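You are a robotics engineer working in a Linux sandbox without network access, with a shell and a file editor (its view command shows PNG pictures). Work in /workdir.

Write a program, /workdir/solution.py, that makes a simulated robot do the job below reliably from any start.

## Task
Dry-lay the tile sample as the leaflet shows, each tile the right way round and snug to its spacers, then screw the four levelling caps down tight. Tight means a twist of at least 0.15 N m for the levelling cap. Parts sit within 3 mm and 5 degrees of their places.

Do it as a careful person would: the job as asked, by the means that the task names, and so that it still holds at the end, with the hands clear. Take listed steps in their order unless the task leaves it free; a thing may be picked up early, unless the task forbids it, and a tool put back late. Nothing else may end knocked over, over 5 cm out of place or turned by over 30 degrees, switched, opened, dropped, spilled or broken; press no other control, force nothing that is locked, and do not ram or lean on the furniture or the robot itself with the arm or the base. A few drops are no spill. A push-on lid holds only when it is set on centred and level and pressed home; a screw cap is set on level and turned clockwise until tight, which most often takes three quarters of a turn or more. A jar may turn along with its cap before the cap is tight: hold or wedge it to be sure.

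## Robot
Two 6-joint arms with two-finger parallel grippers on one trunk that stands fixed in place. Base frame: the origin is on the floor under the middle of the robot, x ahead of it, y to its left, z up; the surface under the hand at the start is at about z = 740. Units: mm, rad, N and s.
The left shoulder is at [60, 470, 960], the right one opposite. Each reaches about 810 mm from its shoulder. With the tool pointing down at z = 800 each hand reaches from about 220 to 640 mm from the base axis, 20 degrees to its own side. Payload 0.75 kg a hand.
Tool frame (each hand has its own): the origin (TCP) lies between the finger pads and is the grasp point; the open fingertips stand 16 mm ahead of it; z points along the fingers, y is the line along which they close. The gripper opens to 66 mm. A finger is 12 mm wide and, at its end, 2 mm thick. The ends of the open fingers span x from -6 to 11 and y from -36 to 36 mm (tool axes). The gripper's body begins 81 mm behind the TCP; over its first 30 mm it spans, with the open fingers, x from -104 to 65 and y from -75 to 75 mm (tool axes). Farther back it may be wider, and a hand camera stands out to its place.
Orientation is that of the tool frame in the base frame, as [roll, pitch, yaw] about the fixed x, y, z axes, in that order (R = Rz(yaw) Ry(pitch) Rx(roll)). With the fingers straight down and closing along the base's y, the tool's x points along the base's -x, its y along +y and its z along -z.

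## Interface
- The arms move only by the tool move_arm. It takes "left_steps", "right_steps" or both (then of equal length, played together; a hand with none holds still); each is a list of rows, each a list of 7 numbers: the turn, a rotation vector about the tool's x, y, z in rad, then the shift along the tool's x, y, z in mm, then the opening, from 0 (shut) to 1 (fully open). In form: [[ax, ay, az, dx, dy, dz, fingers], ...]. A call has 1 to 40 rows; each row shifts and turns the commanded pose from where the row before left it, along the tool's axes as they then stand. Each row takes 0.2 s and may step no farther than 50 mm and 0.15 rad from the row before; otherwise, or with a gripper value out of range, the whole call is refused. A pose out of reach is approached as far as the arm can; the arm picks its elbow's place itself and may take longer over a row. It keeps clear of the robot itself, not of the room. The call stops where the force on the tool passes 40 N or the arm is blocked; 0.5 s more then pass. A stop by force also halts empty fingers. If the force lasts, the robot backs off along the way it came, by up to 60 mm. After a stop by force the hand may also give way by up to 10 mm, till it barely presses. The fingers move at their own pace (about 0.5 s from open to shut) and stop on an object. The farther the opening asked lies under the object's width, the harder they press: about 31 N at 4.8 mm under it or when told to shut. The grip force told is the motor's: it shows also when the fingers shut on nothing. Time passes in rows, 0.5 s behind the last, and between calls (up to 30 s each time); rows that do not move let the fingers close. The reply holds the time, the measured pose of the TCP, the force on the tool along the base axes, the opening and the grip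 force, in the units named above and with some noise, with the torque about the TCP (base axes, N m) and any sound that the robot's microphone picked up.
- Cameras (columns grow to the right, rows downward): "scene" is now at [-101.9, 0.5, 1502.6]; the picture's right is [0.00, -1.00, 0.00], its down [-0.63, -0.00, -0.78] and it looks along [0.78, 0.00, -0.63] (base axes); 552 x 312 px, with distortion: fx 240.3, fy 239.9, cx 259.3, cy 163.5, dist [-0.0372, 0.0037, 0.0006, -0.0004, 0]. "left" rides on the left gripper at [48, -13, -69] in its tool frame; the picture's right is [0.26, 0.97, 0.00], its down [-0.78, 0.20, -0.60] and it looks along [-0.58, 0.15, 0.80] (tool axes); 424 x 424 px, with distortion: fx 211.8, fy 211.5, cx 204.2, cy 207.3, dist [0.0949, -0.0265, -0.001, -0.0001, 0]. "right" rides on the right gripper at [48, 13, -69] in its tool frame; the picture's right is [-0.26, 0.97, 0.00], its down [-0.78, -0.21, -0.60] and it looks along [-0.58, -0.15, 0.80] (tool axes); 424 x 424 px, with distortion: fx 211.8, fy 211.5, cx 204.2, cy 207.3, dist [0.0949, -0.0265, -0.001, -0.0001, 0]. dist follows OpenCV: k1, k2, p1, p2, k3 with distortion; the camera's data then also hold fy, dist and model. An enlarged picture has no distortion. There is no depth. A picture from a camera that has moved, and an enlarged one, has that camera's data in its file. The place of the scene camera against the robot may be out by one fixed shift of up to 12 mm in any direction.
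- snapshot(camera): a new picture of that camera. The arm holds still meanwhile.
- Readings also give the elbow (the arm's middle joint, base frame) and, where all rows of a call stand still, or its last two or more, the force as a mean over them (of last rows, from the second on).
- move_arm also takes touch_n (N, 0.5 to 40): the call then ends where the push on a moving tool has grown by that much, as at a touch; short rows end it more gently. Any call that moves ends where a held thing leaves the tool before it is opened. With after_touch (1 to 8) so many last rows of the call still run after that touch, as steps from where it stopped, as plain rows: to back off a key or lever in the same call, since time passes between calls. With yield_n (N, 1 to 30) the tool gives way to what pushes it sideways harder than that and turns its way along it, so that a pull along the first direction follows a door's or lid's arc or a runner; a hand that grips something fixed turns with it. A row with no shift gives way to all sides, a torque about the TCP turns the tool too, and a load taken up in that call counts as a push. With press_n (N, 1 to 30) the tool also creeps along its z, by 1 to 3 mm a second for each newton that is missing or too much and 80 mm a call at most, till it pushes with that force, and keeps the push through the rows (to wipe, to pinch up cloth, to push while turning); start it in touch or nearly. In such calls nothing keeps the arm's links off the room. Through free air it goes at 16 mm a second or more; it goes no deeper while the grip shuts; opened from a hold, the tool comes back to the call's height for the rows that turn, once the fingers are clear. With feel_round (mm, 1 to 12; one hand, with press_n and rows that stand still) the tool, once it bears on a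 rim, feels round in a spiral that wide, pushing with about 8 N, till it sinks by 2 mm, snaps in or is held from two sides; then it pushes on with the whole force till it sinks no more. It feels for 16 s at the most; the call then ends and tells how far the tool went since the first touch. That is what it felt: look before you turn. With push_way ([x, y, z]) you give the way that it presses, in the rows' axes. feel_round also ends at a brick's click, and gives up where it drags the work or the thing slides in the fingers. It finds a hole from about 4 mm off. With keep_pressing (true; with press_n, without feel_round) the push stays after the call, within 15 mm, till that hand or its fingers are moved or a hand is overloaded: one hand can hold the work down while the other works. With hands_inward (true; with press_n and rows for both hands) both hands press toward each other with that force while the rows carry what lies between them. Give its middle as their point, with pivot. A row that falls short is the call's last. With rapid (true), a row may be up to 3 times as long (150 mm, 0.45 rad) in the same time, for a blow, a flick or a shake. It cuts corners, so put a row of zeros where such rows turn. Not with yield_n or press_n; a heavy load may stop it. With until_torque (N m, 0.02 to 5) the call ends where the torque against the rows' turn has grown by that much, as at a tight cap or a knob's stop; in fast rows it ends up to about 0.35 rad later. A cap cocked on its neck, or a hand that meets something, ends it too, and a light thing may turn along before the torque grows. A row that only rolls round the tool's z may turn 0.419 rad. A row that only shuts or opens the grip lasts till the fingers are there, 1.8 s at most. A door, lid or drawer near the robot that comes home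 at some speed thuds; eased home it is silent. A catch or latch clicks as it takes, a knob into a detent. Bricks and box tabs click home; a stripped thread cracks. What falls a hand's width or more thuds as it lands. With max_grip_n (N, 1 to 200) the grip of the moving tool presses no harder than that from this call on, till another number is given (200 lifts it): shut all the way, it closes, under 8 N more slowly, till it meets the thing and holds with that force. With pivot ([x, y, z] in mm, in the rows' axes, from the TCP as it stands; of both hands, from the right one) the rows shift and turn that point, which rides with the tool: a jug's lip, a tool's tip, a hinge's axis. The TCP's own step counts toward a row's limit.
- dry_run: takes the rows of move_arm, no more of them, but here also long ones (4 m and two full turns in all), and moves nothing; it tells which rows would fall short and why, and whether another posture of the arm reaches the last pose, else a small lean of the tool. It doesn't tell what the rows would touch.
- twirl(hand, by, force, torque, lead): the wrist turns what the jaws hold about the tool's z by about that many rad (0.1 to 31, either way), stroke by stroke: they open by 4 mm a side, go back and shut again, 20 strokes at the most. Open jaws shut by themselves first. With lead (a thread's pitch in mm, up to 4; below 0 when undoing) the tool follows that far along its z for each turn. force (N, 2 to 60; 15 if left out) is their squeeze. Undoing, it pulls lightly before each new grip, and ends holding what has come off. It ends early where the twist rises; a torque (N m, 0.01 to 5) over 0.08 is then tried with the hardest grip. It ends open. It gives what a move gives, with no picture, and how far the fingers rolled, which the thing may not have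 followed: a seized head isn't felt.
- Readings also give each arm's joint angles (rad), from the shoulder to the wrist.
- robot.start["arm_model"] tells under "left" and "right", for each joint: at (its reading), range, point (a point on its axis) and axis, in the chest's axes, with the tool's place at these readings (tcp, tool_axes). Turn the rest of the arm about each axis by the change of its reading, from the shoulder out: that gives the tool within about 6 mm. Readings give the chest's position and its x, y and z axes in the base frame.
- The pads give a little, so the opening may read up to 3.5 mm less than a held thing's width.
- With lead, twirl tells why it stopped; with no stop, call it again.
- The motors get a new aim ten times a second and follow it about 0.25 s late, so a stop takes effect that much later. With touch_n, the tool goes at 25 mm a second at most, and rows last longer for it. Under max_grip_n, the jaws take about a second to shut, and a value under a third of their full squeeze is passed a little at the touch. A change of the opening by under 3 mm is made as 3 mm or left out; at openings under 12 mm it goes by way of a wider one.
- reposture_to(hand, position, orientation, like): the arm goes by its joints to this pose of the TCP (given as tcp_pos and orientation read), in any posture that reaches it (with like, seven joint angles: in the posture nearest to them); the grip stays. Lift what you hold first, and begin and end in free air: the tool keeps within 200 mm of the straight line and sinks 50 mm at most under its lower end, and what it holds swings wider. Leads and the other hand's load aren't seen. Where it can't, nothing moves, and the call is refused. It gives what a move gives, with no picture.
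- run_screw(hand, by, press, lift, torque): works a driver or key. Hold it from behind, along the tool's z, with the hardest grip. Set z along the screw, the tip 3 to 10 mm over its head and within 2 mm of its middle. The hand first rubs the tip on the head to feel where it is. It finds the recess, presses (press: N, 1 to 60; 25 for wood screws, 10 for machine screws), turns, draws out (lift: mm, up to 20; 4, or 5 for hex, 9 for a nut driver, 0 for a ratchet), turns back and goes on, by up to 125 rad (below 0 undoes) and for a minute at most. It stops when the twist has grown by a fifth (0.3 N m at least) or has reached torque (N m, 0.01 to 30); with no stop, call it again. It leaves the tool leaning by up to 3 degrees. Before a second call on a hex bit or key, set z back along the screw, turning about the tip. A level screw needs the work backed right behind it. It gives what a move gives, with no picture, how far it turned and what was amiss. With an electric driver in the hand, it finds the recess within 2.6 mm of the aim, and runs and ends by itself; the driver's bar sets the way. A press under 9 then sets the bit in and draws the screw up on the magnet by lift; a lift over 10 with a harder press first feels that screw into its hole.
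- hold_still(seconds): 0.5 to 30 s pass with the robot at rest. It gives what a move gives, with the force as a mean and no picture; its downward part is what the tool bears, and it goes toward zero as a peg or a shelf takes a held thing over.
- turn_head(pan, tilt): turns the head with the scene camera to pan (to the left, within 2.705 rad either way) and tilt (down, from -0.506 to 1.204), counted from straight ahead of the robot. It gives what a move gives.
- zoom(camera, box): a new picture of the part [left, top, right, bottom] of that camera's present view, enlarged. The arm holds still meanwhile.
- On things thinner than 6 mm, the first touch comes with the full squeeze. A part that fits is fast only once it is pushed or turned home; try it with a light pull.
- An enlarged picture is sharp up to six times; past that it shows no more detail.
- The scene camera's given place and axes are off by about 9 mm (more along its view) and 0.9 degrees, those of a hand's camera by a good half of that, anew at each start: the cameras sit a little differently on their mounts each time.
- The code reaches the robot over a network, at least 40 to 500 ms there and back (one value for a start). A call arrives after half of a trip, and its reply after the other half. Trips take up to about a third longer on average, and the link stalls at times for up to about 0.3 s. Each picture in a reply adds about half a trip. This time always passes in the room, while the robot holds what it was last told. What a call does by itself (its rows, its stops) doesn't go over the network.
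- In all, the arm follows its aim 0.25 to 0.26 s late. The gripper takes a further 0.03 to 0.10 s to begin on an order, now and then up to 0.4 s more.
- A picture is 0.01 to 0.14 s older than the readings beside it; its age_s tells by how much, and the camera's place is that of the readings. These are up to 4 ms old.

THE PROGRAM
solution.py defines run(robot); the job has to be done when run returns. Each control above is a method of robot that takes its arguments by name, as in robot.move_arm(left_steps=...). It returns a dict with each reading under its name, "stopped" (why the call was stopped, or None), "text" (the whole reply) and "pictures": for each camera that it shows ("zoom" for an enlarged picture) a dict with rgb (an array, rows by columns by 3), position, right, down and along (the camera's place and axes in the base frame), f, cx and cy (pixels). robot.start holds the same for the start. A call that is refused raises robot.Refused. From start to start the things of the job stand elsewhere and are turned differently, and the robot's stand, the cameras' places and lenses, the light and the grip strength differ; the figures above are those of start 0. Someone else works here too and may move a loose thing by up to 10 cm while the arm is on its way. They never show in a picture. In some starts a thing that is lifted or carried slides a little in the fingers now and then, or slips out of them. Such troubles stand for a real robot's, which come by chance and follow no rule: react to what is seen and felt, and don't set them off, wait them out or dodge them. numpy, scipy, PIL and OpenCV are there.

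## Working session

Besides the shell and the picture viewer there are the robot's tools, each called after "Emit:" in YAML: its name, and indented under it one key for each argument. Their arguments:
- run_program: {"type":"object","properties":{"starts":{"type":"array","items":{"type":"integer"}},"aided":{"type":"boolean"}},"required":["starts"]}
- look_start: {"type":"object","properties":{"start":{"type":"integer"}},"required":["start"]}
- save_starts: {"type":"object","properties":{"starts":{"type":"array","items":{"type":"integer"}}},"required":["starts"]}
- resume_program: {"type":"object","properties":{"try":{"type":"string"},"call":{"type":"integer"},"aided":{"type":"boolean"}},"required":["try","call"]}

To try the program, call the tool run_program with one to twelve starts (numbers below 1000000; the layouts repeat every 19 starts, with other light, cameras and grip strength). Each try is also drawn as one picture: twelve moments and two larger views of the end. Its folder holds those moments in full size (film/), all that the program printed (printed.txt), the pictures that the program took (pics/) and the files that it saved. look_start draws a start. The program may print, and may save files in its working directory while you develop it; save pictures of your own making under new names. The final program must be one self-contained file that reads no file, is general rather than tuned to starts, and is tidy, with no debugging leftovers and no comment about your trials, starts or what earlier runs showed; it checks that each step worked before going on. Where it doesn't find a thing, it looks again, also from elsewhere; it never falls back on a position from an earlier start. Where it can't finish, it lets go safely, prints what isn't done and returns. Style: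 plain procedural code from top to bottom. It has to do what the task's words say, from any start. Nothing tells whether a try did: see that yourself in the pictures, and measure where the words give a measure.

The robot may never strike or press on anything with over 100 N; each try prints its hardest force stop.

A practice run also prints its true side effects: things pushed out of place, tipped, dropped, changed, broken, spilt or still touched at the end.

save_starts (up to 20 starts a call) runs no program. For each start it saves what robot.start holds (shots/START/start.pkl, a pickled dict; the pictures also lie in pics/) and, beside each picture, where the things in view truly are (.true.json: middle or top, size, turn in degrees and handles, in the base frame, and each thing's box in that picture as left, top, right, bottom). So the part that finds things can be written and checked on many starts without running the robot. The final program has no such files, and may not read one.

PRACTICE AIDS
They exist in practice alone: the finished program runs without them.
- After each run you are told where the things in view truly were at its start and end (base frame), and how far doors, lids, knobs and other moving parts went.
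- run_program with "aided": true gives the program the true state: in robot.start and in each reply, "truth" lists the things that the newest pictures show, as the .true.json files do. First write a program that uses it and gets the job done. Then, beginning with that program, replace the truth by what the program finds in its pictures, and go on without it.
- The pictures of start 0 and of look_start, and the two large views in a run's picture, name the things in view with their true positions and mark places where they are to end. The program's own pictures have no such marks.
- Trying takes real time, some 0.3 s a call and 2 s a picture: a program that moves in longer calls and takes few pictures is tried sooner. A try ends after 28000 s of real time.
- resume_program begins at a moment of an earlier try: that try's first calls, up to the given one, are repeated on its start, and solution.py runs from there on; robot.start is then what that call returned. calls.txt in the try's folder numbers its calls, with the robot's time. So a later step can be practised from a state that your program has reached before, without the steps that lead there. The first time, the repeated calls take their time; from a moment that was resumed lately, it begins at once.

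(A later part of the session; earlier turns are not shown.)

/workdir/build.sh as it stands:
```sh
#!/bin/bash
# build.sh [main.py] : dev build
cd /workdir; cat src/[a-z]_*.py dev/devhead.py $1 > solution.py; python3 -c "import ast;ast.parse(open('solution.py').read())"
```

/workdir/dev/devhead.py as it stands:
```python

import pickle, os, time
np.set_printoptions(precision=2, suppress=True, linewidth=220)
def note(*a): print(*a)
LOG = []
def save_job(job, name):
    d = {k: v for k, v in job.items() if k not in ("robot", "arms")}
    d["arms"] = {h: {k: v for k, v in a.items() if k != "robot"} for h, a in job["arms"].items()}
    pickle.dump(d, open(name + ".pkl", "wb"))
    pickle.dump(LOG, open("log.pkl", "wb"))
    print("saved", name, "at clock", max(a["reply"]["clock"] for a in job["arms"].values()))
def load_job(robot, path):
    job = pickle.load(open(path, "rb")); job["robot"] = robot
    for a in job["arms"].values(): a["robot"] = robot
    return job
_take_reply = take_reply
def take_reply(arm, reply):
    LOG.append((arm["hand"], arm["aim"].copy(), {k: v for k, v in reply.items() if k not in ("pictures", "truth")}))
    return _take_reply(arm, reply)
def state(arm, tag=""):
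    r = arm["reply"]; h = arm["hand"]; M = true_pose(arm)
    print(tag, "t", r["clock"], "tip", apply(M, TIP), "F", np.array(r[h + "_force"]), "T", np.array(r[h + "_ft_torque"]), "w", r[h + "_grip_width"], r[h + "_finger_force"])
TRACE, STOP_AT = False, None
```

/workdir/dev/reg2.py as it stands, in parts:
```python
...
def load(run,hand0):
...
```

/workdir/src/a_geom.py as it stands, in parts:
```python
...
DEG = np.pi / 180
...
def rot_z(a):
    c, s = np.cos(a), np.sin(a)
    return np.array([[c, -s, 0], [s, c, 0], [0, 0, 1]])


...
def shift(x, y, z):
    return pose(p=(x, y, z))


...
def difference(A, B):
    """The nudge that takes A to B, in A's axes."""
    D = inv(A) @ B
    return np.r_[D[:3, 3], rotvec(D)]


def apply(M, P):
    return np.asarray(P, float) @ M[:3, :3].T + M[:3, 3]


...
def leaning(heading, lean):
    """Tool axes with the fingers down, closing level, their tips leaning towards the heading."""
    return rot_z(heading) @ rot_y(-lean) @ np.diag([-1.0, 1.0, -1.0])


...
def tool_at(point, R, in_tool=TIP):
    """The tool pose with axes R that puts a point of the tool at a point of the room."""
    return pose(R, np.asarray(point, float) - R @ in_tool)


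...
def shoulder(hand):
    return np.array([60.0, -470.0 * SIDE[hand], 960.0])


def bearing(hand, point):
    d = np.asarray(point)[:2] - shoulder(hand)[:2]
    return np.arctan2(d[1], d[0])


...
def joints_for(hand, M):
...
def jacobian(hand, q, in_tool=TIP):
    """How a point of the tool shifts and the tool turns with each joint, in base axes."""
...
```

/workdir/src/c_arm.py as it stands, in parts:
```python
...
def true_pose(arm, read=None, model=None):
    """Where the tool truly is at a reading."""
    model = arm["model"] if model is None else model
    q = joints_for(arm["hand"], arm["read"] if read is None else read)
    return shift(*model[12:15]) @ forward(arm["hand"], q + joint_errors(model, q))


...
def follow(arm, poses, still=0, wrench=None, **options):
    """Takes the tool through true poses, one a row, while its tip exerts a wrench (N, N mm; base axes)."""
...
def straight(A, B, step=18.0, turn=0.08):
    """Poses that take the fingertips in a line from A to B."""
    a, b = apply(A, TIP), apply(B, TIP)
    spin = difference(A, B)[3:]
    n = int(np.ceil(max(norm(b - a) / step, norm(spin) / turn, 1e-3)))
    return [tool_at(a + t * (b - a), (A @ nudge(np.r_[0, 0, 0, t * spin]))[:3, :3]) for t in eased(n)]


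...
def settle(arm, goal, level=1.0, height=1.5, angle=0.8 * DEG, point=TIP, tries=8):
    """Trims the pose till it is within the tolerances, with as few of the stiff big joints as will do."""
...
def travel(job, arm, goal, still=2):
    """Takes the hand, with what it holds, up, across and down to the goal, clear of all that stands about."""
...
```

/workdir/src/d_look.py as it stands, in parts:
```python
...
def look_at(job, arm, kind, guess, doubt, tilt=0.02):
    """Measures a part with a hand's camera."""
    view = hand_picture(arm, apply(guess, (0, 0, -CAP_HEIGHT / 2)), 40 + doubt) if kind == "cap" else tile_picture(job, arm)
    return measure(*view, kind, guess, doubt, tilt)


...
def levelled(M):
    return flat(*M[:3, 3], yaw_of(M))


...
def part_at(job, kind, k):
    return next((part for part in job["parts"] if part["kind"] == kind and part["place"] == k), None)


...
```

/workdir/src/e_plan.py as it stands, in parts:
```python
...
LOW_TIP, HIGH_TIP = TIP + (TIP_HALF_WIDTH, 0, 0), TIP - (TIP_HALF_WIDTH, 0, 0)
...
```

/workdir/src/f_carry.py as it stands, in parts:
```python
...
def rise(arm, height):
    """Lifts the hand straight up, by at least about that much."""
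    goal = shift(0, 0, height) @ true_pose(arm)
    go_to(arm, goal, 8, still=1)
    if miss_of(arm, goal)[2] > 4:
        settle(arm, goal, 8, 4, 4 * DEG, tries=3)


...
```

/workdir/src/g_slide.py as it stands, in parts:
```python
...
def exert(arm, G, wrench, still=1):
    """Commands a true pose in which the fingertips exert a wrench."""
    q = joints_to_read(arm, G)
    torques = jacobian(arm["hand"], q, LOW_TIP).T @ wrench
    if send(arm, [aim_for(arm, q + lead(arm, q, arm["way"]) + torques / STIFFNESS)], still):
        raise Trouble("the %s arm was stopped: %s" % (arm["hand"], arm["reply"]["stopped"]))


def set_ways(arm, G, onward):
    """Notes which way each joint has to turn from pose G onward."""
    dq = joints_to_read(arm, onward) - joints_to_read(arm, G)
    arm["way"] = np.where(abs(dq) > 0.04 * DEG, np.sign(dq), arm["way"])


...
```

```bash
cd /workdir && cat > dev/x1.py <<'EOF'
def run(robot):
    job = load_job(robot, "/workdir/runs/029_start0/down_edge0_1.pkl")
    arm = job["arms"]["left"]; tile = part_at(job, "edge", 0); data = []
    for lean in (42, 26):
        heading = bearing("left", tile["pose"][:3, 3])
        grip = inv(tool_at(tile["pose"][:3, 3], leaning(heading, lean * DEG), LOW_TIP)) @ tile["pose"]
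        arm["opening"] = 36
        travel(job, arm, shift(0, 0, 14) @ tile["pose"] @ inv(grip), still=3)
        tile["pose"] = levelled(look_at(job, arm, "edge", tile["pose"], 6))
        G = tile["pose"] @ inv(grip)
        settle(arm, shift(0, 0, 8) @ G, 1.5, 4.0, 1.0 * DEG, tries=4)
        follow(arm, straight(true_pose(arm), G, 3), 1, np.zeros(6))
        r, t = rot_z(heading)[:, 0], rot_z(heading)[:, 1]
        centre = np.array([600.0, 114.0, tile["pose"][2, 3]])
        R = leaning(heading, lean * DEG)
        for N in (15, 24, 9):
            for ft in (0, 0.27):
                for way in (-1, 1):
                    p = apply(true_pose(arm), LOW_TIP); s = (p - centre) @ r; off = (p - centre) @ t
                    Ft = ft * N * (-np.sign(off))
                    arm["way"] = np.array([arm["way"][0], way, -way, 0, 0, 0])
                    for k in range(14):
                        s += 2 * way
                        p = apply(true_pose(arm), LOW_TIP)
                        target = tool_at(centre + s * r + ((p - centre) @ t) * t, R, LOW_TIP)
                        set_ways(arm, target, shift(*(2 * way * r + np.sign(Ft) * t)) @ target)
                        w = np.r_[(way * np.sqrt((0.42 * N) ** 2 - Ft ** 2) * r + Ft * t)[:2], -N, 0, 0, 0]
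                        q0 = joints_for("left", arm["read"])
                        exert(arm, target, w)
                        q = joints_for("left", arm["read"]); p1 = apply(true_pose(arm), LOW_TIP)
                        B = rot_z(heading).T
                        data.append(dict(lean=lean, N=N, Ft=Ft, way=way, k=k, q=q, dq=q - q0, lead=joints_for("left", arm["aim"]) - q, v=B @ (p1 - p), err=(p1 - centre) @ r - s, z=p1[2],
                                         F=B @ arm["reply"]["left_force"], T=B @ arm["reply"]["left_ft_torque"], pitch=np.arccos(-true_pose(arm)[2, 2]) / DEG, J=B @ jacobian("left", q, LOW_TIP)[:3], sag=arm["sag"].copy()))
                        if way * (p1 - centre) @ r > 8: break
                    seen = look_at(job, arm, "edge", levelled(true_pose(arm) @ grip), 6)
                    if seen is not None:
                        print("stroke", lean, N, Ft, way, k, "slip", difference(grip, inv(true_pose(arm)) @ seen)[[0, 1, 5]] * [1, 1, 57.3]); grip = inv(true_pose(arm)) @ seen
                        tile["pose"] = levelled(seen)
                    pickle.dump(data, open("x1.pkl", "wb"))
        exert(arm, true_pose(arm), np.zeros(6)); rise(arm, 14)
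    print("\n" * 3000)
EOF
./build.sh dev/x1.py
```

```text
(no output)
```

Emit:
resume_program:
  try: "029_start0"
  call: 70
  aided: true

```text
start 0: the program crashed; ended at 222 s after 39 calls; force stops 1, the hardest at 40 N; side effects: ts edge0 is still touched; picture: runs/030_start0/film.png
truly, at the start (base frame, mm): edge tile middle [435.0, 218.0, 748.0], turned 168.0 degrees; corner tile middle [401.0, 310.0, 748.0], turned 108.0 degrees; edge tile middle [408.0, -304.0, 748.0], turned 94.0 degrees; corner tile middle [421.0, -198.0, 748.0], turned 124.0 degrees; edge tile middle [672.0, 394.0, 748.0], turned -53.0 degrees; corner tile middle [533.0, 260.0, 748.0], turned -163.0 degrees; edge tile middle [546.0, -146.0, 748.0], turned 166.0 degrees; corner tile middle [488.0, -306.0, 748.0], turned 93.0 degrees; levelling cap middle [700.0, 286.0, 754.0], turned -130.0 degrees; levelling cap middle [625.0, 209.0, 754.0], turned 114.0 degrees; levelling cap middle [558.0, -285.0, 754.0], turned 114.0 degrees; levelling cap middle [657.0, -233.0, 754.0], turned -34.0 degrees
truly, at the end (base frame, mm): edge tile middle [614.0, 131.0, 760.0], turned -93.0 degrees; corner tile middle [401.0, 310.0, 748.0], turned 108.0 degrees; edge tile middle [408.0, -304.0, 748.0], turned 94.0 degrees; corner tile middle [421.0, -198.0, 748.0], turned 124.0 degrees; edge tile middle [672.0, 394.0, 748.0], turned -53.0 degrees; corner tile middle [533.0, 260.0, 748.0], turned -163.0 degrees; edge tile middle [546.0, -146.0, 748.0], turned 166.0 degrees; corner tile middle [488.0, -306.0, 748.0], turned 93.0 degrees; levelling cap middle [625.0, 209.0, 754.0], turned 114.0 degrees; levelling cap middle [558.0, -285.0, 754.0], turned 114.0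 degrees; levelling cap middle [657.0, -233.0, 754.0], turned -34.0 degrees; leaflet middle [823.0, -85.0, 873.0], turned -93.0 degrees
  travel left [602.54 102.1  785.35] miss [ 4.87 -3.44  7.61] rows 12
  measure edge share 1.00 [-0.03  0.28  0.35 -0.01 -0.2   0.54]
  settled 2 [-0.3  -0.02 -1.01] [ 0.57 -0.2  -0.1 ]
  measure edge share 1.00 [ 0.16 -0.53 -0.09 -0.05 -0.1  -0.21]
stroke 42 15 0.0 -1 1 slip [ 0.17 -0.53 -0.19]
  measure edge share 1.00 [ 0.1  -0.23 -0.04 -0.05 -0.1  -0.09]
stroke 42 15 0.0 1 11 slip [ 0.09 -0.23 -0.08]
  measure edge share 1.00 [ 0.14  0.31 -0.09 -0.03 -0.19 -0.  ]
stroke 42 15 4.050000000000001 -1 3 slip [0.14 0.31 0.  ]
  measure edge share 1.00 [-0.46 -0.24  0.32 -0.03 -0.1   0.11]
stroke 42 15 4.050000000000001 1 10 slip [-0.46 -0.25  0.12]
stopped left stopped in row 3 (left hand): the force on the tool passed its limit at 40 N (the readings are from after the stop); the commanded pose is now the measured one
Traceback (most recent call last):
  File "solution.py", line 1746, in run
    exert(arm, target, w)
    ~~~~~^^^^^^^^^^^^^^^^
  File "solution.py", line 1351, in exert
    raise Trouble("the %s arm was stopped: %s" % (arm["hand"], arm["reply"]["stopped"]))
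<run_path>.Trouble: the left arm was stopped: stopped in row 3 (left hand): the force on the tool passed its limit at 40 N (the readings are from after the stop); the commanded pose is now the measured one
```

```bash
cd /workdir && cat > dev/x1v.py <<'EOF'
import pickle,sys,glob,numpy as np
DEG=np.pi/180
D=pickle.load(open(glob.glob(f'runs/{sys.argv[1]}*/x1.pkl')[0],'rb'))
f=lambda v,w=5,p=2:" ".join("%*.*f"%(w,p,x) for x in v)
if len(sys.argv)>2:
  for d in D: print(d['lean'],d['N'],"%4.1f %2d"%(d['Ft'],d['way']),"v",f(d['v'][:2],5,1),"err %5.1f pitch %.1f"%(d['err'],d['pitch']),"dq",f(d['dq'][[1,2,4]]/DEG),"lead",f(d['lead'][[0,1,2,4]]/DEG),"F",f(d['F'],5,1))
else:
  import itertools
  for key,g in itertools.groupby(D,lambda d:(d['lean'],d['N'],d['Ft'],d['way'])):
    g=list(g); h=g[2:] if len(g)>3 else g[-1:]
    m=lambda k:np.mean([d[k] for d in h],0); s=lambda k:np.std([d[k] for d in h],0)
    print("%d %2d %4.1f %2d"%key,"n %2d"%len(g),"v",f(m('v')[:2],5,1),"err %5.1f pitch %.1f"%(m('err'),m('pitch')),"lead",f(m('lead')[[0,1,2,4]]/DEG),"±",f(s('lead')[[1,2,4]]/DEG,4),"F",f(m('F'),5,1),"Ty %.2f"%m('T')[1],"J",f(m('J')[[0,2]][:,[1,2,4]].ravel(),4,0))
  print(D[0]['sag']/DEG)
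EOF
python3 dev/x1v.py 030 v; sed -i 's/for N in (15, 24, 9):/for N in (15, 9, 19):/; s/@ r > 8: break/@ r > 10: break/; s/range(14)/range(16)/' dev/x1.py; ./build.sh dev/x1.py
```

```text
42 15  0.0 -1 v -11.1  -1.3 err  -9.1 pitch 39.7 dq -1.46  1.89  1.75 lead  0.10  1.59  2.66  2.03 F  18.3   0.7  15.2
42 15  0.0 -1 v  -2.7  -0.1 err  -9.8 pitch 39.7 dq -0.47  0.93 -0.40 lead  0.22  1.68  2.50  2.02 F  19.1   2.1  17.2
42 15  0.0  1 v   0.9   0.3 err  -1.1 pitch 41.1 dq -0.17  1.23 -2.56 lead  0.29  1.56  1.64 -0.05 F  -1.3   0.1  22.3
42 15  0.0  1 v   0.4  -0.1 err  -2.7 pitch 41.1 dq  0.06 -0.20  0.20 lead  0.26  1.86  1.12  0.13 F -14.4  -0.5  21.7
42 15  0.0  1 v   0.6  -0.5 err  -4.0 pitch 41.0 dq  0.15 -0.34  0.31 lead  0.22  2.06  0.74  0.21 F -17.4   0.5  23.8
42 15  0.0  1 v   1.5   0.5 err  -4.5 pitch 41.0 dq  0.26 -0.56  0.31 lead  0.35  2.16  0.57  0.28 F -17.9   1.1  25.0
42 15  0.0  1 v   1.5  -0.3 err  -5.0 pitch 41.0 dq  0.27 -0.50  0.17 lead  0.26  2.27  0.33  0.51 F -17.4   0.3  24.4
42 15  0.0  1 v   2.8   0.0 err  -4.2 pitch 41.2 dq  0.45 -0.91  0.34 lead  0.31  2.18  0.50  0.55 F -15.3   1.0  21.8
42 15  0.0  1 v   1.1   0.1 err  -5.1 pitch 41.0 dq  0.28 -0.62  0.51 lead  0.32  2.27  0.36  0.44 F -17.9   0.8  23.4
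42 15  0.0  1 v   2.5  -0.1 err  -4.6 pitch 41.1 dq  0.42 -0.84  0.30 lead  0.30  2.23  0.43  0.54 F -10.9   0.1  23.4
42 15  0.0  1 v   1.7  -0.2 err  -4.9 pitch 41.2 dq  0.33 -0.60  0.20 lead  0.28  2.28  0.25  0.74 F -17.7   1.4  24.2
42 15  0.0  1 v   1.6   0.0 err  -5.3 pitch 41.4 dq  0.20 -0.38 -0.05 lead  0.31  2.47 -0.15  1.20 F -18.2   1.0  23.4
42 15  0.0  1 v   2.5   0.1 err  -4.7 pitch 41.0 dq  0.60 -1.45  1.23 lead  0.27  2.27  0.50  0.39 F -17.2   0.9  24.1
42 15  0.0  1 v   1.7   0.2 err  -5.0 pitch 41.0 dq  0.34 -0.68  0.34 lead  0.28  2.33  0.37  0.47 F -18.0   0.9  24.1
42 15  4.1 -1 v -11.8   4.5 err  -9.8 pitch 39.7 dq -1.88  3.12  0.08 lead -2.10  1.62  2.28  1.63 F  16.3  -4.9  15.8
42 15  4.1 -1 v  -2.2   0.8 err  -9.9 pitch 39.6 dq -0.37  0.69 -0.18 lead -2.43  1.64  2.31  1.43 F  17.0  -4.2  16.3
42 15  4.1 -1 v  -2.0   1.4 err  -9.9 pitch 39.5 dq -0.32  0.62 -0.18 lead -2.38  1.60  2.45  1.20 F  16.4  -4.6  16.1
42 15  4.1 -1 v  -1.9   0.7 err  -9.8 pitch 39.5 dq -0.35  0.76 -0.46 lead -2.48  1.60  2.42  1.28 F  17.2  -4.7  15.8
42 15  4.1  1 v   0.3   0.5 err  -1.7 pitch 41.2 dq -0.33  1.65 -2.94 lead -2.34  1.77  1.56  0.35 F   2.0  -5.2  21.0
42 15  4.1  1 v   0.2   0.2 err  -3.5 pitch 41.3 dq -0.00  0.04 -0.12 lead -2.32  2.13  0.79  0.86 F  -8.9  -5.3  21.2
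42 15  4.1  1 v   0.1   0.1 err  -5.4 pitch 40.9 dq  0.12 -0.46  0.74 lead -2.33  2.37  0.51  0.51 F -16.5  -6.2  25.1
42 15  4.1  1 v   1.9   0.8 err  -5.5 pitch 40.9 dq  0.37 -0.73  0.35 lead -2.25  2.36  0.50  0.56 F -17.4  -5.5  24.7
42 15  4.1  1 v   2.3   1.0 err  -5.2 pitch 40.9 dq  0.41 -0.86  0.46 lead -2.22  2.33  0.60  0.50 F -17.5  -5.8  24.1
42 15  4.1  1 v   1.9   1.4 err  -5.3 pitch 41.0 dq  0.33 -0.63  0.19 lead -2.19  2.38  0.46  0.72 F -14.7  -5.8  23.5
42 15  4.1  1 v   2.1   1.2 err  -5.1 pitch 40.9 dq  0.41 -0.96  0.66 lead -2.21  2.35  0.62  0.48 F -17.5  -4.1  25.6
42 15  4.1  1 v   2.1   1.0 err  -5.0 pitch 41.0 dq  0.37 -0.71  0.22 lead -2.25  2.38  0.53  0.68 F -17.5  -5.4  24.4
42 15  4.1  1 v   2.4   1.4 err  -4.6 pitch 40.8 dq  0.54 -1.19  0.84 lead -2.28  2.24  0.92  0.27 F -15.5  -4.4  23.6
42 15  4.1  1 v   1.6   0.8 err  -5.0 pitch 40.8 dq  0.29 -0.65  0.36 lead -2.34  2.36  0.74  0.34 F -17.0  -5.0  25.1
42 15  4.1  1 v   2.6   1.1 err  -4.5 pitch 40.8 dq  0.56 -1.07  0.51 lead -2.33  2.21  0.98  0.28 F -17.6  -5.4  25.4
```

Emit:
resume_program:
  try: "029_start0"
  call: 70
  aided: true

```text
start 0: the program ran to its end; ended at 500 s after 269 calls; force stops 0; side effects: none; picture: runs/031_start0/film.png
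truly, at the start (base frame, mm): edge tile middle [435.0, 218.0, 748.0], turned 168.0 degrees; corner tile middle [401.0, 310.0, 748.0], turned 108.0 degrees; edge tile middle [408.0, -304.0, 748.0], turned 94.0 degrees; corner tile middle [421.0, -198.0, 748.0], turned 124.0 degrees; edge tile middle [672.0, 394.0, 748.0], turned -53.0 degrees; corner tile middle [533.0, 260.0, 748.0], turned -163.0 degrees; edge tile middle [546.0, -146.0, 748.0], turned 166.0 degrees; corner tile middle [488.0, -306.0, 748.0], turned 93.0 degrees; levelling cap middle [700.0, 286.0, 754.0], turned -130.0 degrees; levelling cap middle [625.0, 209.0, 754.0], turned 114.0 degrees; levelling cap middle [558.0, -285.0, 754.0], turned 114.0 degrees; levelling cap middle [657.0, -233.0, 754.0], turned -34.0 degrees
truly, at the end (base frame, mm): edge tile middle [623.0, 114.0, 760.0], turned -93.0 degrees; corner tile middle [401.0, 310.0, 748.0], turned 108.0 degrees; edge tile middle [408.0, -304.0, 748.0], turned 94.0 degrees; corner tile middle [421.0, -198.0, 748.0], turned 124.0 degrees; edge tile middle [672.0, 394.0, 748.0], turned -53.0 degrees; corner tile middle [533.0, 260.0, 748.0], turned -163.0 degrees; edge tile middle [546.0, -146.0, 748.0], turned 166.0 degrees; corner tile middle [488.0, -306.0, 748.0], turned 93.0 degrees; levelling cap middle [700.0, 286.0, 754.0], turned -130.0 degrees; levelling cap middle [625.0, 209.0, 754.0], turned 114.0 degrees; levelling cap middle [558.0, -285.0, 754.0], turned 114.0 degrees; levelling cap middle [657.0, -233.0, 754.0], turned -34.0 degrees; leaflet middle [823.0, -85.0, 873.0], turned -93.0 degrees
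```

```bash
cd /workdir && python3 dev/x1v.py 031; grep stroke runs/031*/printed.txt | cut -c1-70
```

```text
42 15  0.0 -1 n  2 v  -2.6  -0.1 err -11.0 pitch 39.5 lead  0.21  1.80  2.18  2.12 ± 0.00 0.00 0.00 F  19.0   2.0  17.2 Ty 0.02 J -196 -344 -177 -639 -371 -122
42 15  0.0  1 n 14 v   1.9  -0.0 err  -4.9 pitch 41.2 lead  0.28  2.25  0.22  0.78 ± 0.08 0.14 0.12 F -17.4   0.6  23.6 Ty -0.13 J -197 -336 -174 -651 -379 -127
42 15  4.1 -1 n  6 v  -2.1   1.2 err  -9.8 pitch 39.5 lead -2.41  1.52  2.45  1.29 ± 0.03 0.09 0.16 F  17.2  -4.3  15.9 Ty 0.03 J -196 -339 -177 -644 -374 -121
42 15 -4.1  1 n 13 v   1.9  -1.2 err  -5.0 pitch 40.9 lead  2.43  2.27  0.69  0.76 ± 0.07 0.20 0.23 F -16.3   5.0  23.9 Ty -0.19 J -197 -335 -174 -652 -379 -125
42  9  0.0 -1 n  7 v  -2.3  -0.1 err  -7.2 pitch 40.1 lead  0.20  0.11  1.79  0.49 ± 0.11 0.19 0.08 F  13.8   1.4   8.7 Ty 0.01 J -196 -340 -176 -645 -375 -123
42  9  0.0  1 n 13 v   2.0  -0.0 err  -2.8 pitch 41.4 lead  0.21  1.01  0.18  0.32 ± 0.06 0.13 0.13 F -14.1   0.3  16.4 Ty -0.08 J -197 -335 -173 -653 -380 -128
42  9  2.4 -1 n  8 v  -1.9   1.0 err  -6.9 pitch 40.4 lead -1.60  0.10  1.42  0.78 ± 0.06 0.18 0.25 F  12.3  -2.6   8.6 Ty -0.04 J -196 -340 -175 -645 -375 -124
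42  9  2.4  1 n 13 v   2.0   0.7 err  -2.5 pitch 41.4 lead -1.54  1.00  0.44  0.37 ± 0.07 0.16 0.18 F -13.4  -3.5  17.3 Ty -0.08 J -197 -334 -172 -654 -381 -127
42 19 -0.0 -1 n  6 v  -2.3  -0.0 err -10.9 pitch 39.0 lead -0.32  2.43  3.61  2.24 ± 0.05 0.09 0.06 F  25.3   0.7  22.1 Ty 0.00 J -196 -339 -177 -644 -373 -119
42 19 -0.0  1 n 14 v   1.8   0.1 err  -5.5 pitch 40.9 lead -0.08  2.90  0.62  0.82 ± 0.11 0.15 0.13 F -20.3  -0.9  28.4 Ty -0.14 J -197 -335 -173 -652 -379 -125
42 19 -5.1 -1 n  6 v  -2.6  -1.8 err -10.8 pitch 39.1 lead  2.92  2.35  3.31  2.07 ± 0.08 0.14 0.03 F  22.8   7.2  21.1 Ty -0.00 J -196 -340 -178 -643 -373 -120
42 19  5.1  1 n 15 v   1.7   1.1 err  -6.3 pitch 40.8 lead -2.88  3.12  0.67  1.15 ± 0.15 0.25 0.17 F -18.9  -6.7  29.1 Ty -0.13 J -197 -335 -174 -651 -379 -125
26 15 -0.0 -1 n  6 v  -2.3  -0.1 err -10.3 pitch 23.7 lead  0.15  1.62  1.94  1.56 ± 0.11 0.20 0.07 F  20.2   1.2  16.7 Ty 0.05 J -194 -293 -204 -645 -356  -69
26 15 -0.0  1 n 12 v   1.9  -0.0 err  -2.4 pitch 25.7 lead  0.33  2.14  0.33 -0.18 ± 0.12 0.23 0.19 F -19.5   0.3  22.9 Ty -0.00 J -194 -289 -201 -654 -363  -76
26 15 -4.1 -1 n  6 v  -1.8  -1.6 err -10.8 pitch 23.6 lead  2.46  1.54  1.77  0.94 ± 0.04 0.11 0.14 F  16.3   5.1  15.8 Ty -0.00 J -194 -295 -204 -643 -354  -69
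26 15  4.1  1 n 13 v   2.0   1.3 err  -3.6 pitch 25.7 lead -2.42  2.53 -0.11  0.56 ± 0.17 0.40 0.24 F -18.2  -4.9  23.5 Ty 0.01 J -194 -290 -201 -653 -362  -76
26  9 -0.0 -1 n  9 v  -2.1   0.0 err  -6.1 pitch 24.6 lead -0.35 -0.02  1.52  0.76 ± 0.12 0.25 0.24 F  16.8  -0.3   9.4 Ty 0.04 J -194 -296 -202 -646 -357  -72
26  9 -0.0  1 n 12 v   2.0   0.0 err  -0.8 pitch 25.8 lead -0.28  0.84  0.50 -0.34 ± 0.09 0.19 0.15 F -16.9  -0.6  16.4 Ty -0.03 J -194 -289 -201 -654 -363  -76
26  9 -2.4 -1 n  8 v  -2.0  -1.3 err  -5.7 pitch 24.6 lead  1.45 -0.18  1.62  0.37 ± 0.07 0.13 0.17 F  15.4   3.7   8.3 Ty 0.01 J -194 -296 -202 -646 -357  -72
26  9  2.4  1 n 12 v   2.0   0.6 err  -1.6 pitch 25.7 lead -1.61  1.02  0.37 -0.05 ± 0.11 0.26 0.20 F -16.2  -2.9  17.1 Ty -0.00 J -194 -287 -201 -655 -363  -76
26 19  0.0 -1 n  6 v  -2.0  -0.0 err -10.7 pitch 23.3 lead -0.29  2.07  3.48  1.61 ± 0.11 0.22 0.14 F  26.9  -1.2  22.1 Ty 0.04 J -194 -291 -204 -644 -354  -67
26 19  0.0  1 n 11 v   2.0   0.0 err  -1.3 pitch 26.1 lead -0.21  2.74  0.60  0.25 ± 0.09 0.21 0.09 F -21.8  -0.6  27.2 Ty 0.03 J -194 -290 -201 -654 -364  -77
26 19  5.1 -1 n  6 v  -2.2   1.5 err -10.0 pitch 23.6 lead -3.18  2.09  2.95  1.60 ± 0.13 0.27 0.18 F  24.7  -5.8  21.9 Ty 0.07 J -194 -294 -204 -644 -355  -69
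26 19 -5.1  1 n 12 v   2.0  -1.5 err  -2.7 pitch 25.7 lead  3.10  2.90  0.82  0.34 ± 0.09 0.20 0.14 F -21.1   6.2  27.6 Ty -0.02 J -194 -289 -201 -653 -363  -76
[-0.0679951  -0.91279338  0.22563975 -0.07464628 -0.10549012  0.14696534]
stroke 42 15 0.0 -1 1 slip [ 1.05 -0.93 -0.13]
stroke 42 15 0.0 1 13 slip [ 0.18 -0.14 -0.29]
stroke 42 15 4.050000000000001 -1 5 slip [ 0.1  -0.15  0.18]
stroke 42 15 -4.050000000000001 1 12 slip [-0.05  0.23 -0.7 ]
stroke 42 9 0.0 -1 6 slip [-0.18  0.2  -0.47]
stroke 42 9 0.0 1 12 slip [ 0.15 -0.14 -0.14]
stroke 42 9 2.43 -1 7 slip [ 0.18 -0.94 -0.49]
stroke 42 9 2.43 1 12 slip [0.07 0.28 0.24]
stroke 42 19 -0.0 -1 5 slip [-0.14  0.02 -0.05]
stroke 42 19 -0.0 1 13 slip [ 0.35 -0.02 -0.18]
stroke 42 19 -5.130000000000001 -1 5 slip [-0.3   0.3  -0.01]
stroke 42 19 5.130000000000001 1 14 slip [ 0.19 -0.14  0.11]
stroke 26 15 -0.0 -1 5 slip [ 1.14 -0.13 -0.1 ]
stroke 26 15 -0.0 1 11 slip [ 0.   -0.16  0.08]
stroke 26 15 -4.050000000000001 -1 5 slip [0.93 1.08 1.33]
stroke 26 15 4.050000000000001 1 12 slip [ 0.26 -0.53  0.11]
stroke 26 9 -0.0 -1 8 slip [-0.1   0.2  -0.07]
stroke 26 9 -0.0 1 11 slip [ 0.32 -0.08 -0.11]
stroke 26 9 -2.43 -1 7 slip [0.24 0.22 0.36]
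stroke 26 9 2.43 1 11 slip [0.51 0.17 0.1 ]
stroke 26 19 0.0 -1 5 slip [-0.21  0.24 -0.11]
stroke 26 19 0.0 1 10 slip [ 0.04 -0.25  0.08]
stroke 26 19 5.130000000000001 -1 5 slip [-0.14  0.17 -0.1 ]
stroke 26 19 -5.130000000000001 1 11 slip [ 0.33  0.38 -0.87]
```

```bash
cd /workdir && cat > dev/reg3.py <<'EOF'
import sys; sys.argv=sys.argv[:1]; __name__="x"
exec(open('dev/reg2.py').read())
for run,hand in (("029_start7","left"),("029_start7","right"),("025","left"),("025","right"),("028","left"),("029_start0","left"),("006_start3","left"),("006_start3","right")):
    R=load(run,hand)
    p=glob.glob(f'runs/{run}*/cycle1.pkl')
    if not p: continue
    job=pickle.load(open(p[0],'rb'))
    for r in R: r['zt']=apply(true_pose(job['arms'][hand],r['M']),LOW_TIP)[2]; r['out']=norm(r['M'][:2,3]-shoulder(hand)[:2])
    R=[r for r in R if r['zt']>772 and abs(r['lead'][0])<0.7*DEG and r['zt']<900]
    print(run,hand,len(R))
    for j in (0,1,2,3,4):
        s=""
        for lo,hi in ((0.15,2),(2,99)):
          for sign in (1,-1):
            v=np.array([(r['lead'][j]/DEG,r['out']) for r in R if lo<sign*r['dq'][j]/DEG<hi])
            s+="| %2d %5.2f ±%.2f out %3.0f "%(len(v),np.median(v[:,0]),1.48*np.median(abs(v[:,0]-np.median(v[:,0]))),v[:,1].mean()) if len(v) else "|"+" "*24
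        print("  q%d"%(j+1),s)
EOF
python3 dev/reg3.py
```

```text
029_start7 left 61
  q1 |                        |  1 -0.36 ±0.00 out 610 | 22  0.31 ±0.06 out 626 |  5 -0.31 ±0.13 out 615 
  q2 | 17 -0.10 ±0.47 out 634 |  7 -2.17 ±0.13 out 616 | 11 -0.18 ±0.21 out 624 | 11 -1.99 ±0.68 out 612 
  q3 | 16 -1.17 ±1.57 out 625 | 10 -1.36 ±0.47 out 626 |  6 -0.17 ±0.29 out 610 | 19 -1.99 ±1.40 out 637 
  q4 | 18 -0.20 ±0.40 out 639 | 10 -0.05 ±0.26 out 618 |  4  0.23 ±0.38 out 628 | 22  0.01 ±0.28 out 630 
  q5 |  7 -0.01 ±0.22 out 622 | 18  1.56 ±0.58 out 642 | 23  0.40 ±0.37 out 639 |  8 -0.16 ±0.12 out 590 
029_start7 right 33
  q1 |  5  0.30 ±0.02 out 594 |  2 -0.36 ±0.03 out 633 |  4  0.30 ±0.03 out 576 |  5 -0.29 ±0.09 out 611 
  q2 |  9 -0.45 ±0.16 out 605 |  6 -2.16 ±0.10 out 613 |  4 -0.43 ±0.13 out 581 |  9 -1.44 ±1.32 out 590 
  q3 |  5 -0.49 ±0.11 out 628 | 12 -0.89 ±0.38 out 614 |  6 -0.19 ±0.29 out 596 |  5  0.17 ±1.20 out 587 
  q4 | 10 -0.02 ±0.14 out 632 |  6 -0.01 ±0.03 out 598 |  4  0.06 ±0.25 out 604 |  6  0.07 ±0.32 out 565 
  q5 |  7  0.27 ±0.17 out 627 |  5 -0.31 ±0.15 out 611 |  9 -0.39 ±0.56 out 583 |  8 -0.07 ±0.34 out 587 
025 left 26
  q1 |  1  0.40 ±0.00 out 563 |  2 -0.33 ±0.09 out 633 |  3  0.13 ±0.11 out 668 |  2 -0.37 ±0.02 out 628 
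  q2 |  8 -0.49 ±0.11 out 642 |  4 -2.15 ±0.20 out 632 |  3 -0.67 ±0.13 out 668 |  8 -1.62 ±1.53 out 623 
  q3 |  7 -0.40 ±0.39 out 653 |  7 -0.87 ±0.31 out 632 |  3 -0.38 ±0.03 out 606 |  3 -0.63 ±0.05 out 668 
  q4 | 11  0.08 ±0.44 out 644 |  7  0.02 ±0.22 out 642 |  5  0.27 ±0.24 out 652 |  2  0.01 ±0.06 out 616 
  q5 |  4 -0.06 ±0.33 out 632 |  9 -0.15 ±0.30 out 646 |  5  0.07 ±0.37 out 633 |  6 -0.36 ±0.35 out 637 
025 right 32
  q1 |  2  0.21 ±0.18 out 610 |                        |  6  0.23 ±0.04 out 598 |  1 -0.25 ±0.00 out 675 
  q2 |  8 -0.45 ±0.18 out 644 |  9 -2.46 ±0.48 out 647 |  4 -0.47 ±0.12 out 583 |  6 -0.59 ±0.52 out 632 
  q3 |  4 -0.56 ±0.15 out 668 |  8 -0.66 ±0.50 out 634 |  4 -0.13 ±0.34 out 631 |  4 -0.61 ±0.44 out 583 
  q4 | 13 -0.19 ±0.43 out 654 |  8  0.09 ±0.23 out 653 |  2  0.35 ±0.16 out 525 |  3 -0.02 ±0.03 out 616 
  q5 |  8 -0.17 ±0.29 out 650 | 10  0.14 ±0.20 out 652 |  4 -0.79 ±0.48 out 630 |  8 -0.18 ±0.20 out 607 
028 left 14
  q1 |                        |                        |  6  0.19 ±0.06 out 621 |  3 -0.28 ±0.09 out 630 
  q2 |  3 -0.44 ±0.07 out 611 |  1 -2.30 ±0.00 out 703 |  3 -0.45 ±0.20 out 641 |  5 -1.84 ±1.00 out 639 
  q3 |  2  0.33 ±1.14 out 645 |  3  0.41 ±0.12 out 606 |  3  0.67 ±0.44 out 661 |  3  0.95 ±0.03 out 641 
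  q4 |  5 -0.22 ±0.10 out 657 |                        |  3 -0.04 ±0.09 out 630 |  4 -0.09 ±0.03 out 616 
  q5 |  2 -0.09 ±0.31 out 645 |  1 -0.13 ±0.00 out 660 |  5 -0.45 ±0.31 out 628 |  4 -0.45 ±0.21 out 650 
029_start0 left 26
  q1 |                        |                        |  9  0.23 ±0.06 out 645 |  3 -0.22 ±0.04 out 626 
  q2 |  9 -0.51 ±0.11 out 656 |  5 -2.42 ±0.47 out 693 |  5 -0.69 ±0.17 out 667 |  3 -1.82 ±0.80 out 610 
  q3 |  7 -0.35 ±0.20 out 673 |  7 -0.76 ±0.52 out 670 |  3  0.69 ±0.96 out 618 |  7 -0.38 ±0.89 out 664 
  q4 |  7 -0.11 ±0.24 out 681 |  4  0.13 ±0.17 out 689 |  7  0.10 ±0.47 out 663 |  5 -0.30 ±0.19 out 621 
  q5 |  7 -0.14 ±0.23 out 680 |  4 -0.31 ±0.32 out 677 |  5 -0.68 ±0.25 out 620 |  7 -0.44 ±0.40 out 664 Traceback (most recent call last):
  File "/workdir/dev/reg3.py", line 4, in <module>
    R=load(run,hand)
  File "<string>", line 7, in load
ValueError: too many values to unpack (expected 3)
```

```bash
cd /workdir && cat > dev/reg4.py <<'EOF'
import sys; a=sys.argv[1:]; __name__="x"
exec(open('dev/reg2.py').read())
run,hand=a[:2]
R=load(run,hand); job=pickle.load(open(glob.glob(f'runs/{run}*/cycle1.pkl')[0],'rb'))
f=lambda v,w=5,p=2:" ".join("%*.*f"%(w,p,x) for x in v)
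for r in R:
    zt=apply(true_pose(job['arms'][hand],r['M']),LOW_TIP)[2]
    if zt>772 and float(a[2])<r['t']<float(a[3]): print("%.0f z %.0f q"%(r['t'],zt),f(r['q'][[1,2,4]]/DEG,3,0),"dq",f(r['dq'][[1,2,4]]/DEG,5,1),"lead",f(r['lead']/DEG),"F",f(r['F'],4,0))
EOF
python3 dev/reg4.py 029_start7 left 290 900; grep "park lag" runs/029_start7/printed.txt | head -30
```

```text
335 z 778 q  58  47  67 dq  -2.3  -0.2   2.8 lead  0.26 -2.28 -1.23  0.26  0.20 -0.51 F    2   -0   -5
342 z 781 q  48  68  42 dq  -9.9  20.7 -25.1 lead -0.40 -0.58 -0.15  0.41 -0.18 -0.44 F    2   -1    3
343 z 775 q  49  68  41 dq   0.6   0.2  -1.0 lead -0.36 -0.63 -0.35  0.11  0.12 -0.32 F    2   -2    3
367 z 783 q  49  66  43 dq  -1.4  -0.2   1.9 lead  0.24 -2.26 -0.94  0.08 -0.16 -0.03 F    2   -1   -5
373 z 945 q -23 132  71 dq -71.7  66.2  27.4 lead -0.49 -0.39 -0.44  0.18  0.50  0.05 F    7   -1    1
374 z 945 q -23 132  71 dq   0.0  -0.0   0.4 lead -0.51 -0.43 -0.40  0.18  0.15 -0.05 F    4   -0   -1
472 z 780 q  60  42  67 dq  -2.1  -0.9   3.0 lead  0.19 -2.45 -1.09  0.15  0.05 -0.02 F    1    1   -4
478 z 785 q  45  77  24 dq -15.0  35.1 -43.1 lead  0.28 -0.57 -0.19 -0.32 -0.29  0.30 F    0    0    3
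479 z 778 q  46  78  23 dq   0.6   0.2  -0.5 lead  0.13 -0.48 -0.06  0.75 -0.54 -0.82 F    3   -2    3
502 z 785 q  45  77  26 dq  -1.7  -0.1   1.5 lead -0.22 -2.21 -1.15 -0.22  0.03 -0.14 F   -0    0   -5
508 z 947 q -22 131  71 dq -67.7  54.3  45.2 lead -0.49 -0.62 -0.24  0.24  0.26 -0.29 F    6   -2    0
509 z 947 q -22 131  71 dq  -0.1   0.1   0.1 lead -0.52 -0.49 -0.33  0.25  0.18 -0.31 F    4   -1    1
518 z 791 q  16 127  26 dq  38.5  -4.7 -44.6 lead  0.40 -0.09 -0.30  0.01  0.38  0.33 F    2   -0    3
540 z 784 q  62  41  62 dq  -2.6  -0.2   2.3 lead  0.33 -2.20 -1.69  0.20  0.41 -0.43 F   -0    0   -5
545 z 785 q  49  70  26 dq -12.7  29.5 -35.9 lead -0.31 -0.45 -0.47  0.06  0.10 -0.15 F    2   -3    4
547 z 776 q  50  70  26 dq   0.7   0.1  -0.4 lead -0.30 -0.54 -0.21 -0.05 -0.20  0.36 F    0   -0    3
575 z 784 q  52  63  31 dq  -1.6  -0.1   1.7 lead  0.28 -2.24 -0.50 -0.14 -0.01  0.36 F   11   -8   -5
581 z 946 q -22 131  71 dq -74.4  68.1  40.1 lead -0.03 -0.80 -0.22  0.01  0.46  0.46 F    4   -0    0
582 z 946 q -22 131  71 dq  -0.1   0.1   0.3 lead -0.01 -0.71 -0.32  0.01  0.18  0.36 F    5    1   -0
687 z 783 q  45  71  53 dq  -2.8  -0.4   2.6 lead  0.23 -2.15 -1.21  0.18  0.30  0.02 F   -0    2   -6
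692 z 783 q  40  84  34 dq  -5.7  13.0 -19.3 lead  0.39 -0.58 -0.27 -0.38 -0.17  0.72 F    0    1    2
693 z 776 q  40  85  33 dq   0.6   0.6  -0.8 lead  0.28 -0.61 -0.35  0.06 -0.06  0.07 F   -1    3    2
712 z 784 q  43  78  37 dq  -1.6  -0.3   1.9 lead -0.16 -2.17 -1.06 -0.24 -0.18  0.04 F   -0   -1   -5
717 z 947 q -22 131  71 dq -65.2  53.6  33.9 lead -0.35 -0.73 -0.11  0.13  0.10 -0.05 F    6   -2    2
717 z 947 q -22 131  71 dq  -0.0   0.0  -0.0 lead -0.35 -0.72 -0.14  0.13  0.12 -0.04 F    6   -2    1
786 z 777 q  45  79  44 dq   1.9   0.2  -1.3 lead -0.31 -0.61 -0.22 -0.58 -0.32  0.53 F   -3    1    3
788 z 778 q  45  79  44 dq  -0.0   0.0  -0.1 lead -0.29 -0.60 -0.26 -0.21 -0.05  0.18 F   -2    1    2
852 z 787 q  54  62  36 dq  -0.0   0.0  -0.2 lead -0.21  0.29 -1.31 -0.69  1.13  0.48 F    4   -3   -0
853 z 826 q  50  61  39 dq  -3.9  -0.4   3.2 lead -0.18 -2.14 -1.48  0.37  0.31  0.09 F   -1    0   -6
857 z 814 q  51  57  42 dq   1.7  -4.6   2.6 lead  0.41 -0.25 -0.74 -0.43  0.20  0.80 F    2   -1    3
859 z 786 q  54  57  39 dq   2.5   0.5  -2.6 lead  0.41 -0.37 -0.58 -0.23 -0.13  0.40 F    2   -1    3
861 z 786 q  65  35  64 dq  11.3 -22.5  24.9 lead  0.31 -0.22 -1.90  0.04  0.39 -0.01 F  -12   17    2
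868 z 783 q  63  39  60 dq   0.0   0.3  -0.4 lead -0.30  0.37 -2.27 -0.43  1.73  0.66 F   11   -9   -1
871 z 785 q  65  35  64 dq   2.1  -4.7   4.2 lead  0.33 -0.22 -1.88 -0.33  0.50  0.22 F  -10   14    2
878 z 782 q  64  39  60 dq  -0.1   0.6  -0.6 lead -0.39  0.17 -1.76  0.08  1.31  0.20 F    8   -6   -1
881 z 784 q  66  35  64 dq   2.0  -4.3   4.1 lead  0.25 -0.35 -1.73 -0.05  0.25  0.24 F  -11   15    2
887 z 782 q  63  40  59 dq  -0.1   0.4  -0.5 lead -0.40  0.64 -2.60 -0.20  2.18  0.28 F   10   -9   -0
890 z 783 q  66  35  64 dq   2.4  -4.8   4.5 lead  0.30 -0.26 -2.03  0.09  0.65  0.06 F  -11   16    2
896 z 781 q  63  40  59 dq   0.0   0.2  -0.4 lead -0.37  0.58 -2.50 -0.33  2.17  0.22 F    9   -7   -0
899 z 782 q  66  35  64 dq   2.4  -5.0   4.8 lead  0.27 -0.32 -1.81  0.08  0.34 -0.16 F  -12   16    2
  park lag [ 0.2  -0.04 -0.13 -1.24  0.33  1.15]
  park lag [-0.37 -0.32  0.18 -0.91  0.44 -0.12]
  park lag [-0.26 -0.79 -0.1  -0.08  0.32  0.11]
  park lag [-0.28 -0.84 -0.12  0.05  0.16 -0.16]
  park lag [-0.33 -0.59 -0.11  0.1   0.04 -0.38]
  park lag [-0.49 -0.39 -0.44  0.18  0.5   0.05]
  park lag [-0.18 -0.93 -0.01 -0.17  0.06  0.57]
  park lag [-0.49 -0.62 -0.24  0.24  0.26 -0.29]
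  park lag [-0.03 -0.8  -0.22  0.01  0.46  0.46]
  park lag [-0.42 -0.45 -0.39 -0.03  0.54 -0.22]
  park lag [-0.35 -0.73 -0.11  0.13  0.1  -0.05]
  park lag [-0.21 -0.66 -0.16 -0.16  0.29  0.11]
  park lag [-0.46 -0.15 -0.63  0.33  0.52 -0.51]
```

```bash
cd /workdir && cat > dev/x1w.py <<'EOF'
import pickle,sys,glob,numpy as np,itertools
DEG=np.pi/180
D=pickle.load(open(glob.glob(f'runs/031*/x1.pkl')[0],'rb'))
f=lambda v,w=5,p=2:" ".join("%*.*f"%(w,p,x) for x in v)
for key,g in itertools.groupby(D,lambda d:(d['lean'],d['N'],d['Ft'],d['way'])):
    g=list(g); h=g[2:] if len(g)>3 else g[-1:]
    m=lambda k:np.mean([d[k] for d in h],0)
    if key[2]: print("%d %2d %4.1f %2d"%key,"v",f(m('v')[:2],5,1),"q4 q6",f(m('q')[[3,5]]/DEG),"lead",f(m('lead')[[0,3,5]]/DEG),"dq",f(m('dq')[[0,3,5]]/DEG),"Ft %.1f"%m('F')[1],"T",f(m('T')),"Jt",f(m('J')[1,[0,3,5]],5,0), "Jz",f(m('J')[2,[0,3,5]],5,0))
EOF
python3 dev/x1w.py
```

```text
42 15  4.1 -1 v  -2.1   1.2 q4 q6  3.05 -9.79 lead -2.41  0.01 -0.81 dq -0.15  0.45 -0.59 Ft -4.3 T -0.11  0.03  0.01 Jt  -644   -83    -9 Jz     0     2    -1
42 15 -4.1  1 v   1.9  -1.2 q4 q6  3.36 -9.64 lead  2.43  0.04  0.57 dq  0.14 -0.44  0.54 Ft 5.0 T  0.20 -0.19  0.05 Jt  -652   -80    -9 Jz     0     3    -1
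42  9  2.4 -1 v  -1.9   1.0 q4 q6  1.40 -7.58 lead -1.60  0.66 -1.29 dq -0.14  0.61 -0.75 Ft -2.6 T -0.09 -0.04  0.05 Jt  -645   -78    -9 Jz     0     1    -1
42  9  2.4  1 v   2.0   0.7 q4 q6  3.66 -10.52 lead -1.54  0.12 -0.63 dq -0.07 -0.07  0.05 Ft -3.5 T -0.13 -0.08 -0.01 Jt  -654   -78    -9 Jz     0     3    -1
42 19 -5.1 -1 v  -2.6  -1.8 q4 q6  3.67 -10.22 lead  2.92 -0.04  1.05 dq  0.18 -0.16  0.25 Ft 7.2 T  0.25 -0.00 -0.07 Jt  -643   -86    -9 Jz     0     3    -0
42 19  5.1  1 v   1.7   1.1 q4 q6  3.13 -9.86 lead -2.88 -0.73 -0.21 dq -0.12  0.13 -0.19 Ft -6.7 T -0.19 -0.13 -0.01 Jt  -651   -80    -9 Jz     0     2    -1
26 15 -4.1 -1 v  -1.8  -1.6 q4 q6 -1.60 -3.29 lead  2.46  0.54  0.95 dq  0.16 -0.08  0.22 Ft 5.1 T  0.26 -0.00 -0.15 Jt  -643  -173    -9 Jz     0    -5    -0
26 15  4.1  1 v   2.0   1.3 q4 q6 -2.48 -3.23 lead -2.42 -0.89 -0.14 dq -0.11  0.03 -0.11 Ft -4.9 T -0.26  0.01  0.01 Jt  -653  -169    -9 Jz     0    -7    -1
26  9 -2.4 -1 v  -2.0  -1.3 q4 q6 -1.97 -3.16 lead  1.45  0.50  0.23 dq  0.14 -0.11  0.18 Ft 3.7 T  0.09  0.01 -0.09 Jt  -646  -170    -9 Jz     0    -6    -1
26  9  2.4  1 v   2.0   0.6 q4 q6 -2.50 -3.16 lead -1.61 -0.34 -0.27 dq -0.06  0.04 -0.09 Ft -2.9 T -0.17 -0.00  0.00 Jt  -655  -170    -9 Jz     0    -8    -1
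26 19  5.1 -1 v  -2.2   1.5 q4 q6 -2.10 -4.36 lead -3.18 -0.69 -1.05 dq -0.15  0.06 -0.18 Ft -5.8 T -0.30  0.07  0.18 Jt  -644  -174    -9 Jz     0    -7    -1
26 19 -5.1  1 v   2.0  -1.5 q4 q6 -1.04 -4.38 lead  3.10  1.12  0.30 dq  0.13 -0.03  0.14 Ft 6.2 T  0.39 -0.02  0.08 Jt  -653  -170    -9 Jz     0    -4    -0
```

```bash
cd /workdir && python3 - <<'EOF'
import pickle,glob
L=pickle.load(open('runs/006_start3/log.pkl','rb')); print(len(L)); e=L[5]; print(type(e), [type(x) for x in e] if not isinstance(e,dict) else e.keys())
print(e if not isinstance(e,dict) else {k:(v if not isinstance(v,dict) else list(v)) for k,v in e.items()})
EOF
```

```text
162
<class 'tuple'> [<class 'str'>, <class 'numpy.ndarray'>, <class 'numpy.ndarray'>, <class 'numpy.ndarray'>, <class 'numpy.ndarray'>, <class 'list'>, <class 'list'>, <class 'float'>]
('left', array([ 0.76010305,  0.75811092,  1.13776412, -0.13525901,  0.82467555,
        0.30717148]), array([ 0.77057502,  0.77905488,  1.11682017, -0.11431506,  0.84561951,
        0.32811543]), array([ 0.76627516,  0.77989759,  1.11392399, -0.11597345,  0.85581512,
        0.32377573]), array([ 0.766,  0.778,  1.117, -0.117,  0.853,  0.325]), [-7.3, 8.4, 1.3], [0.14, 0.02, -0.09], 9.2)
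```

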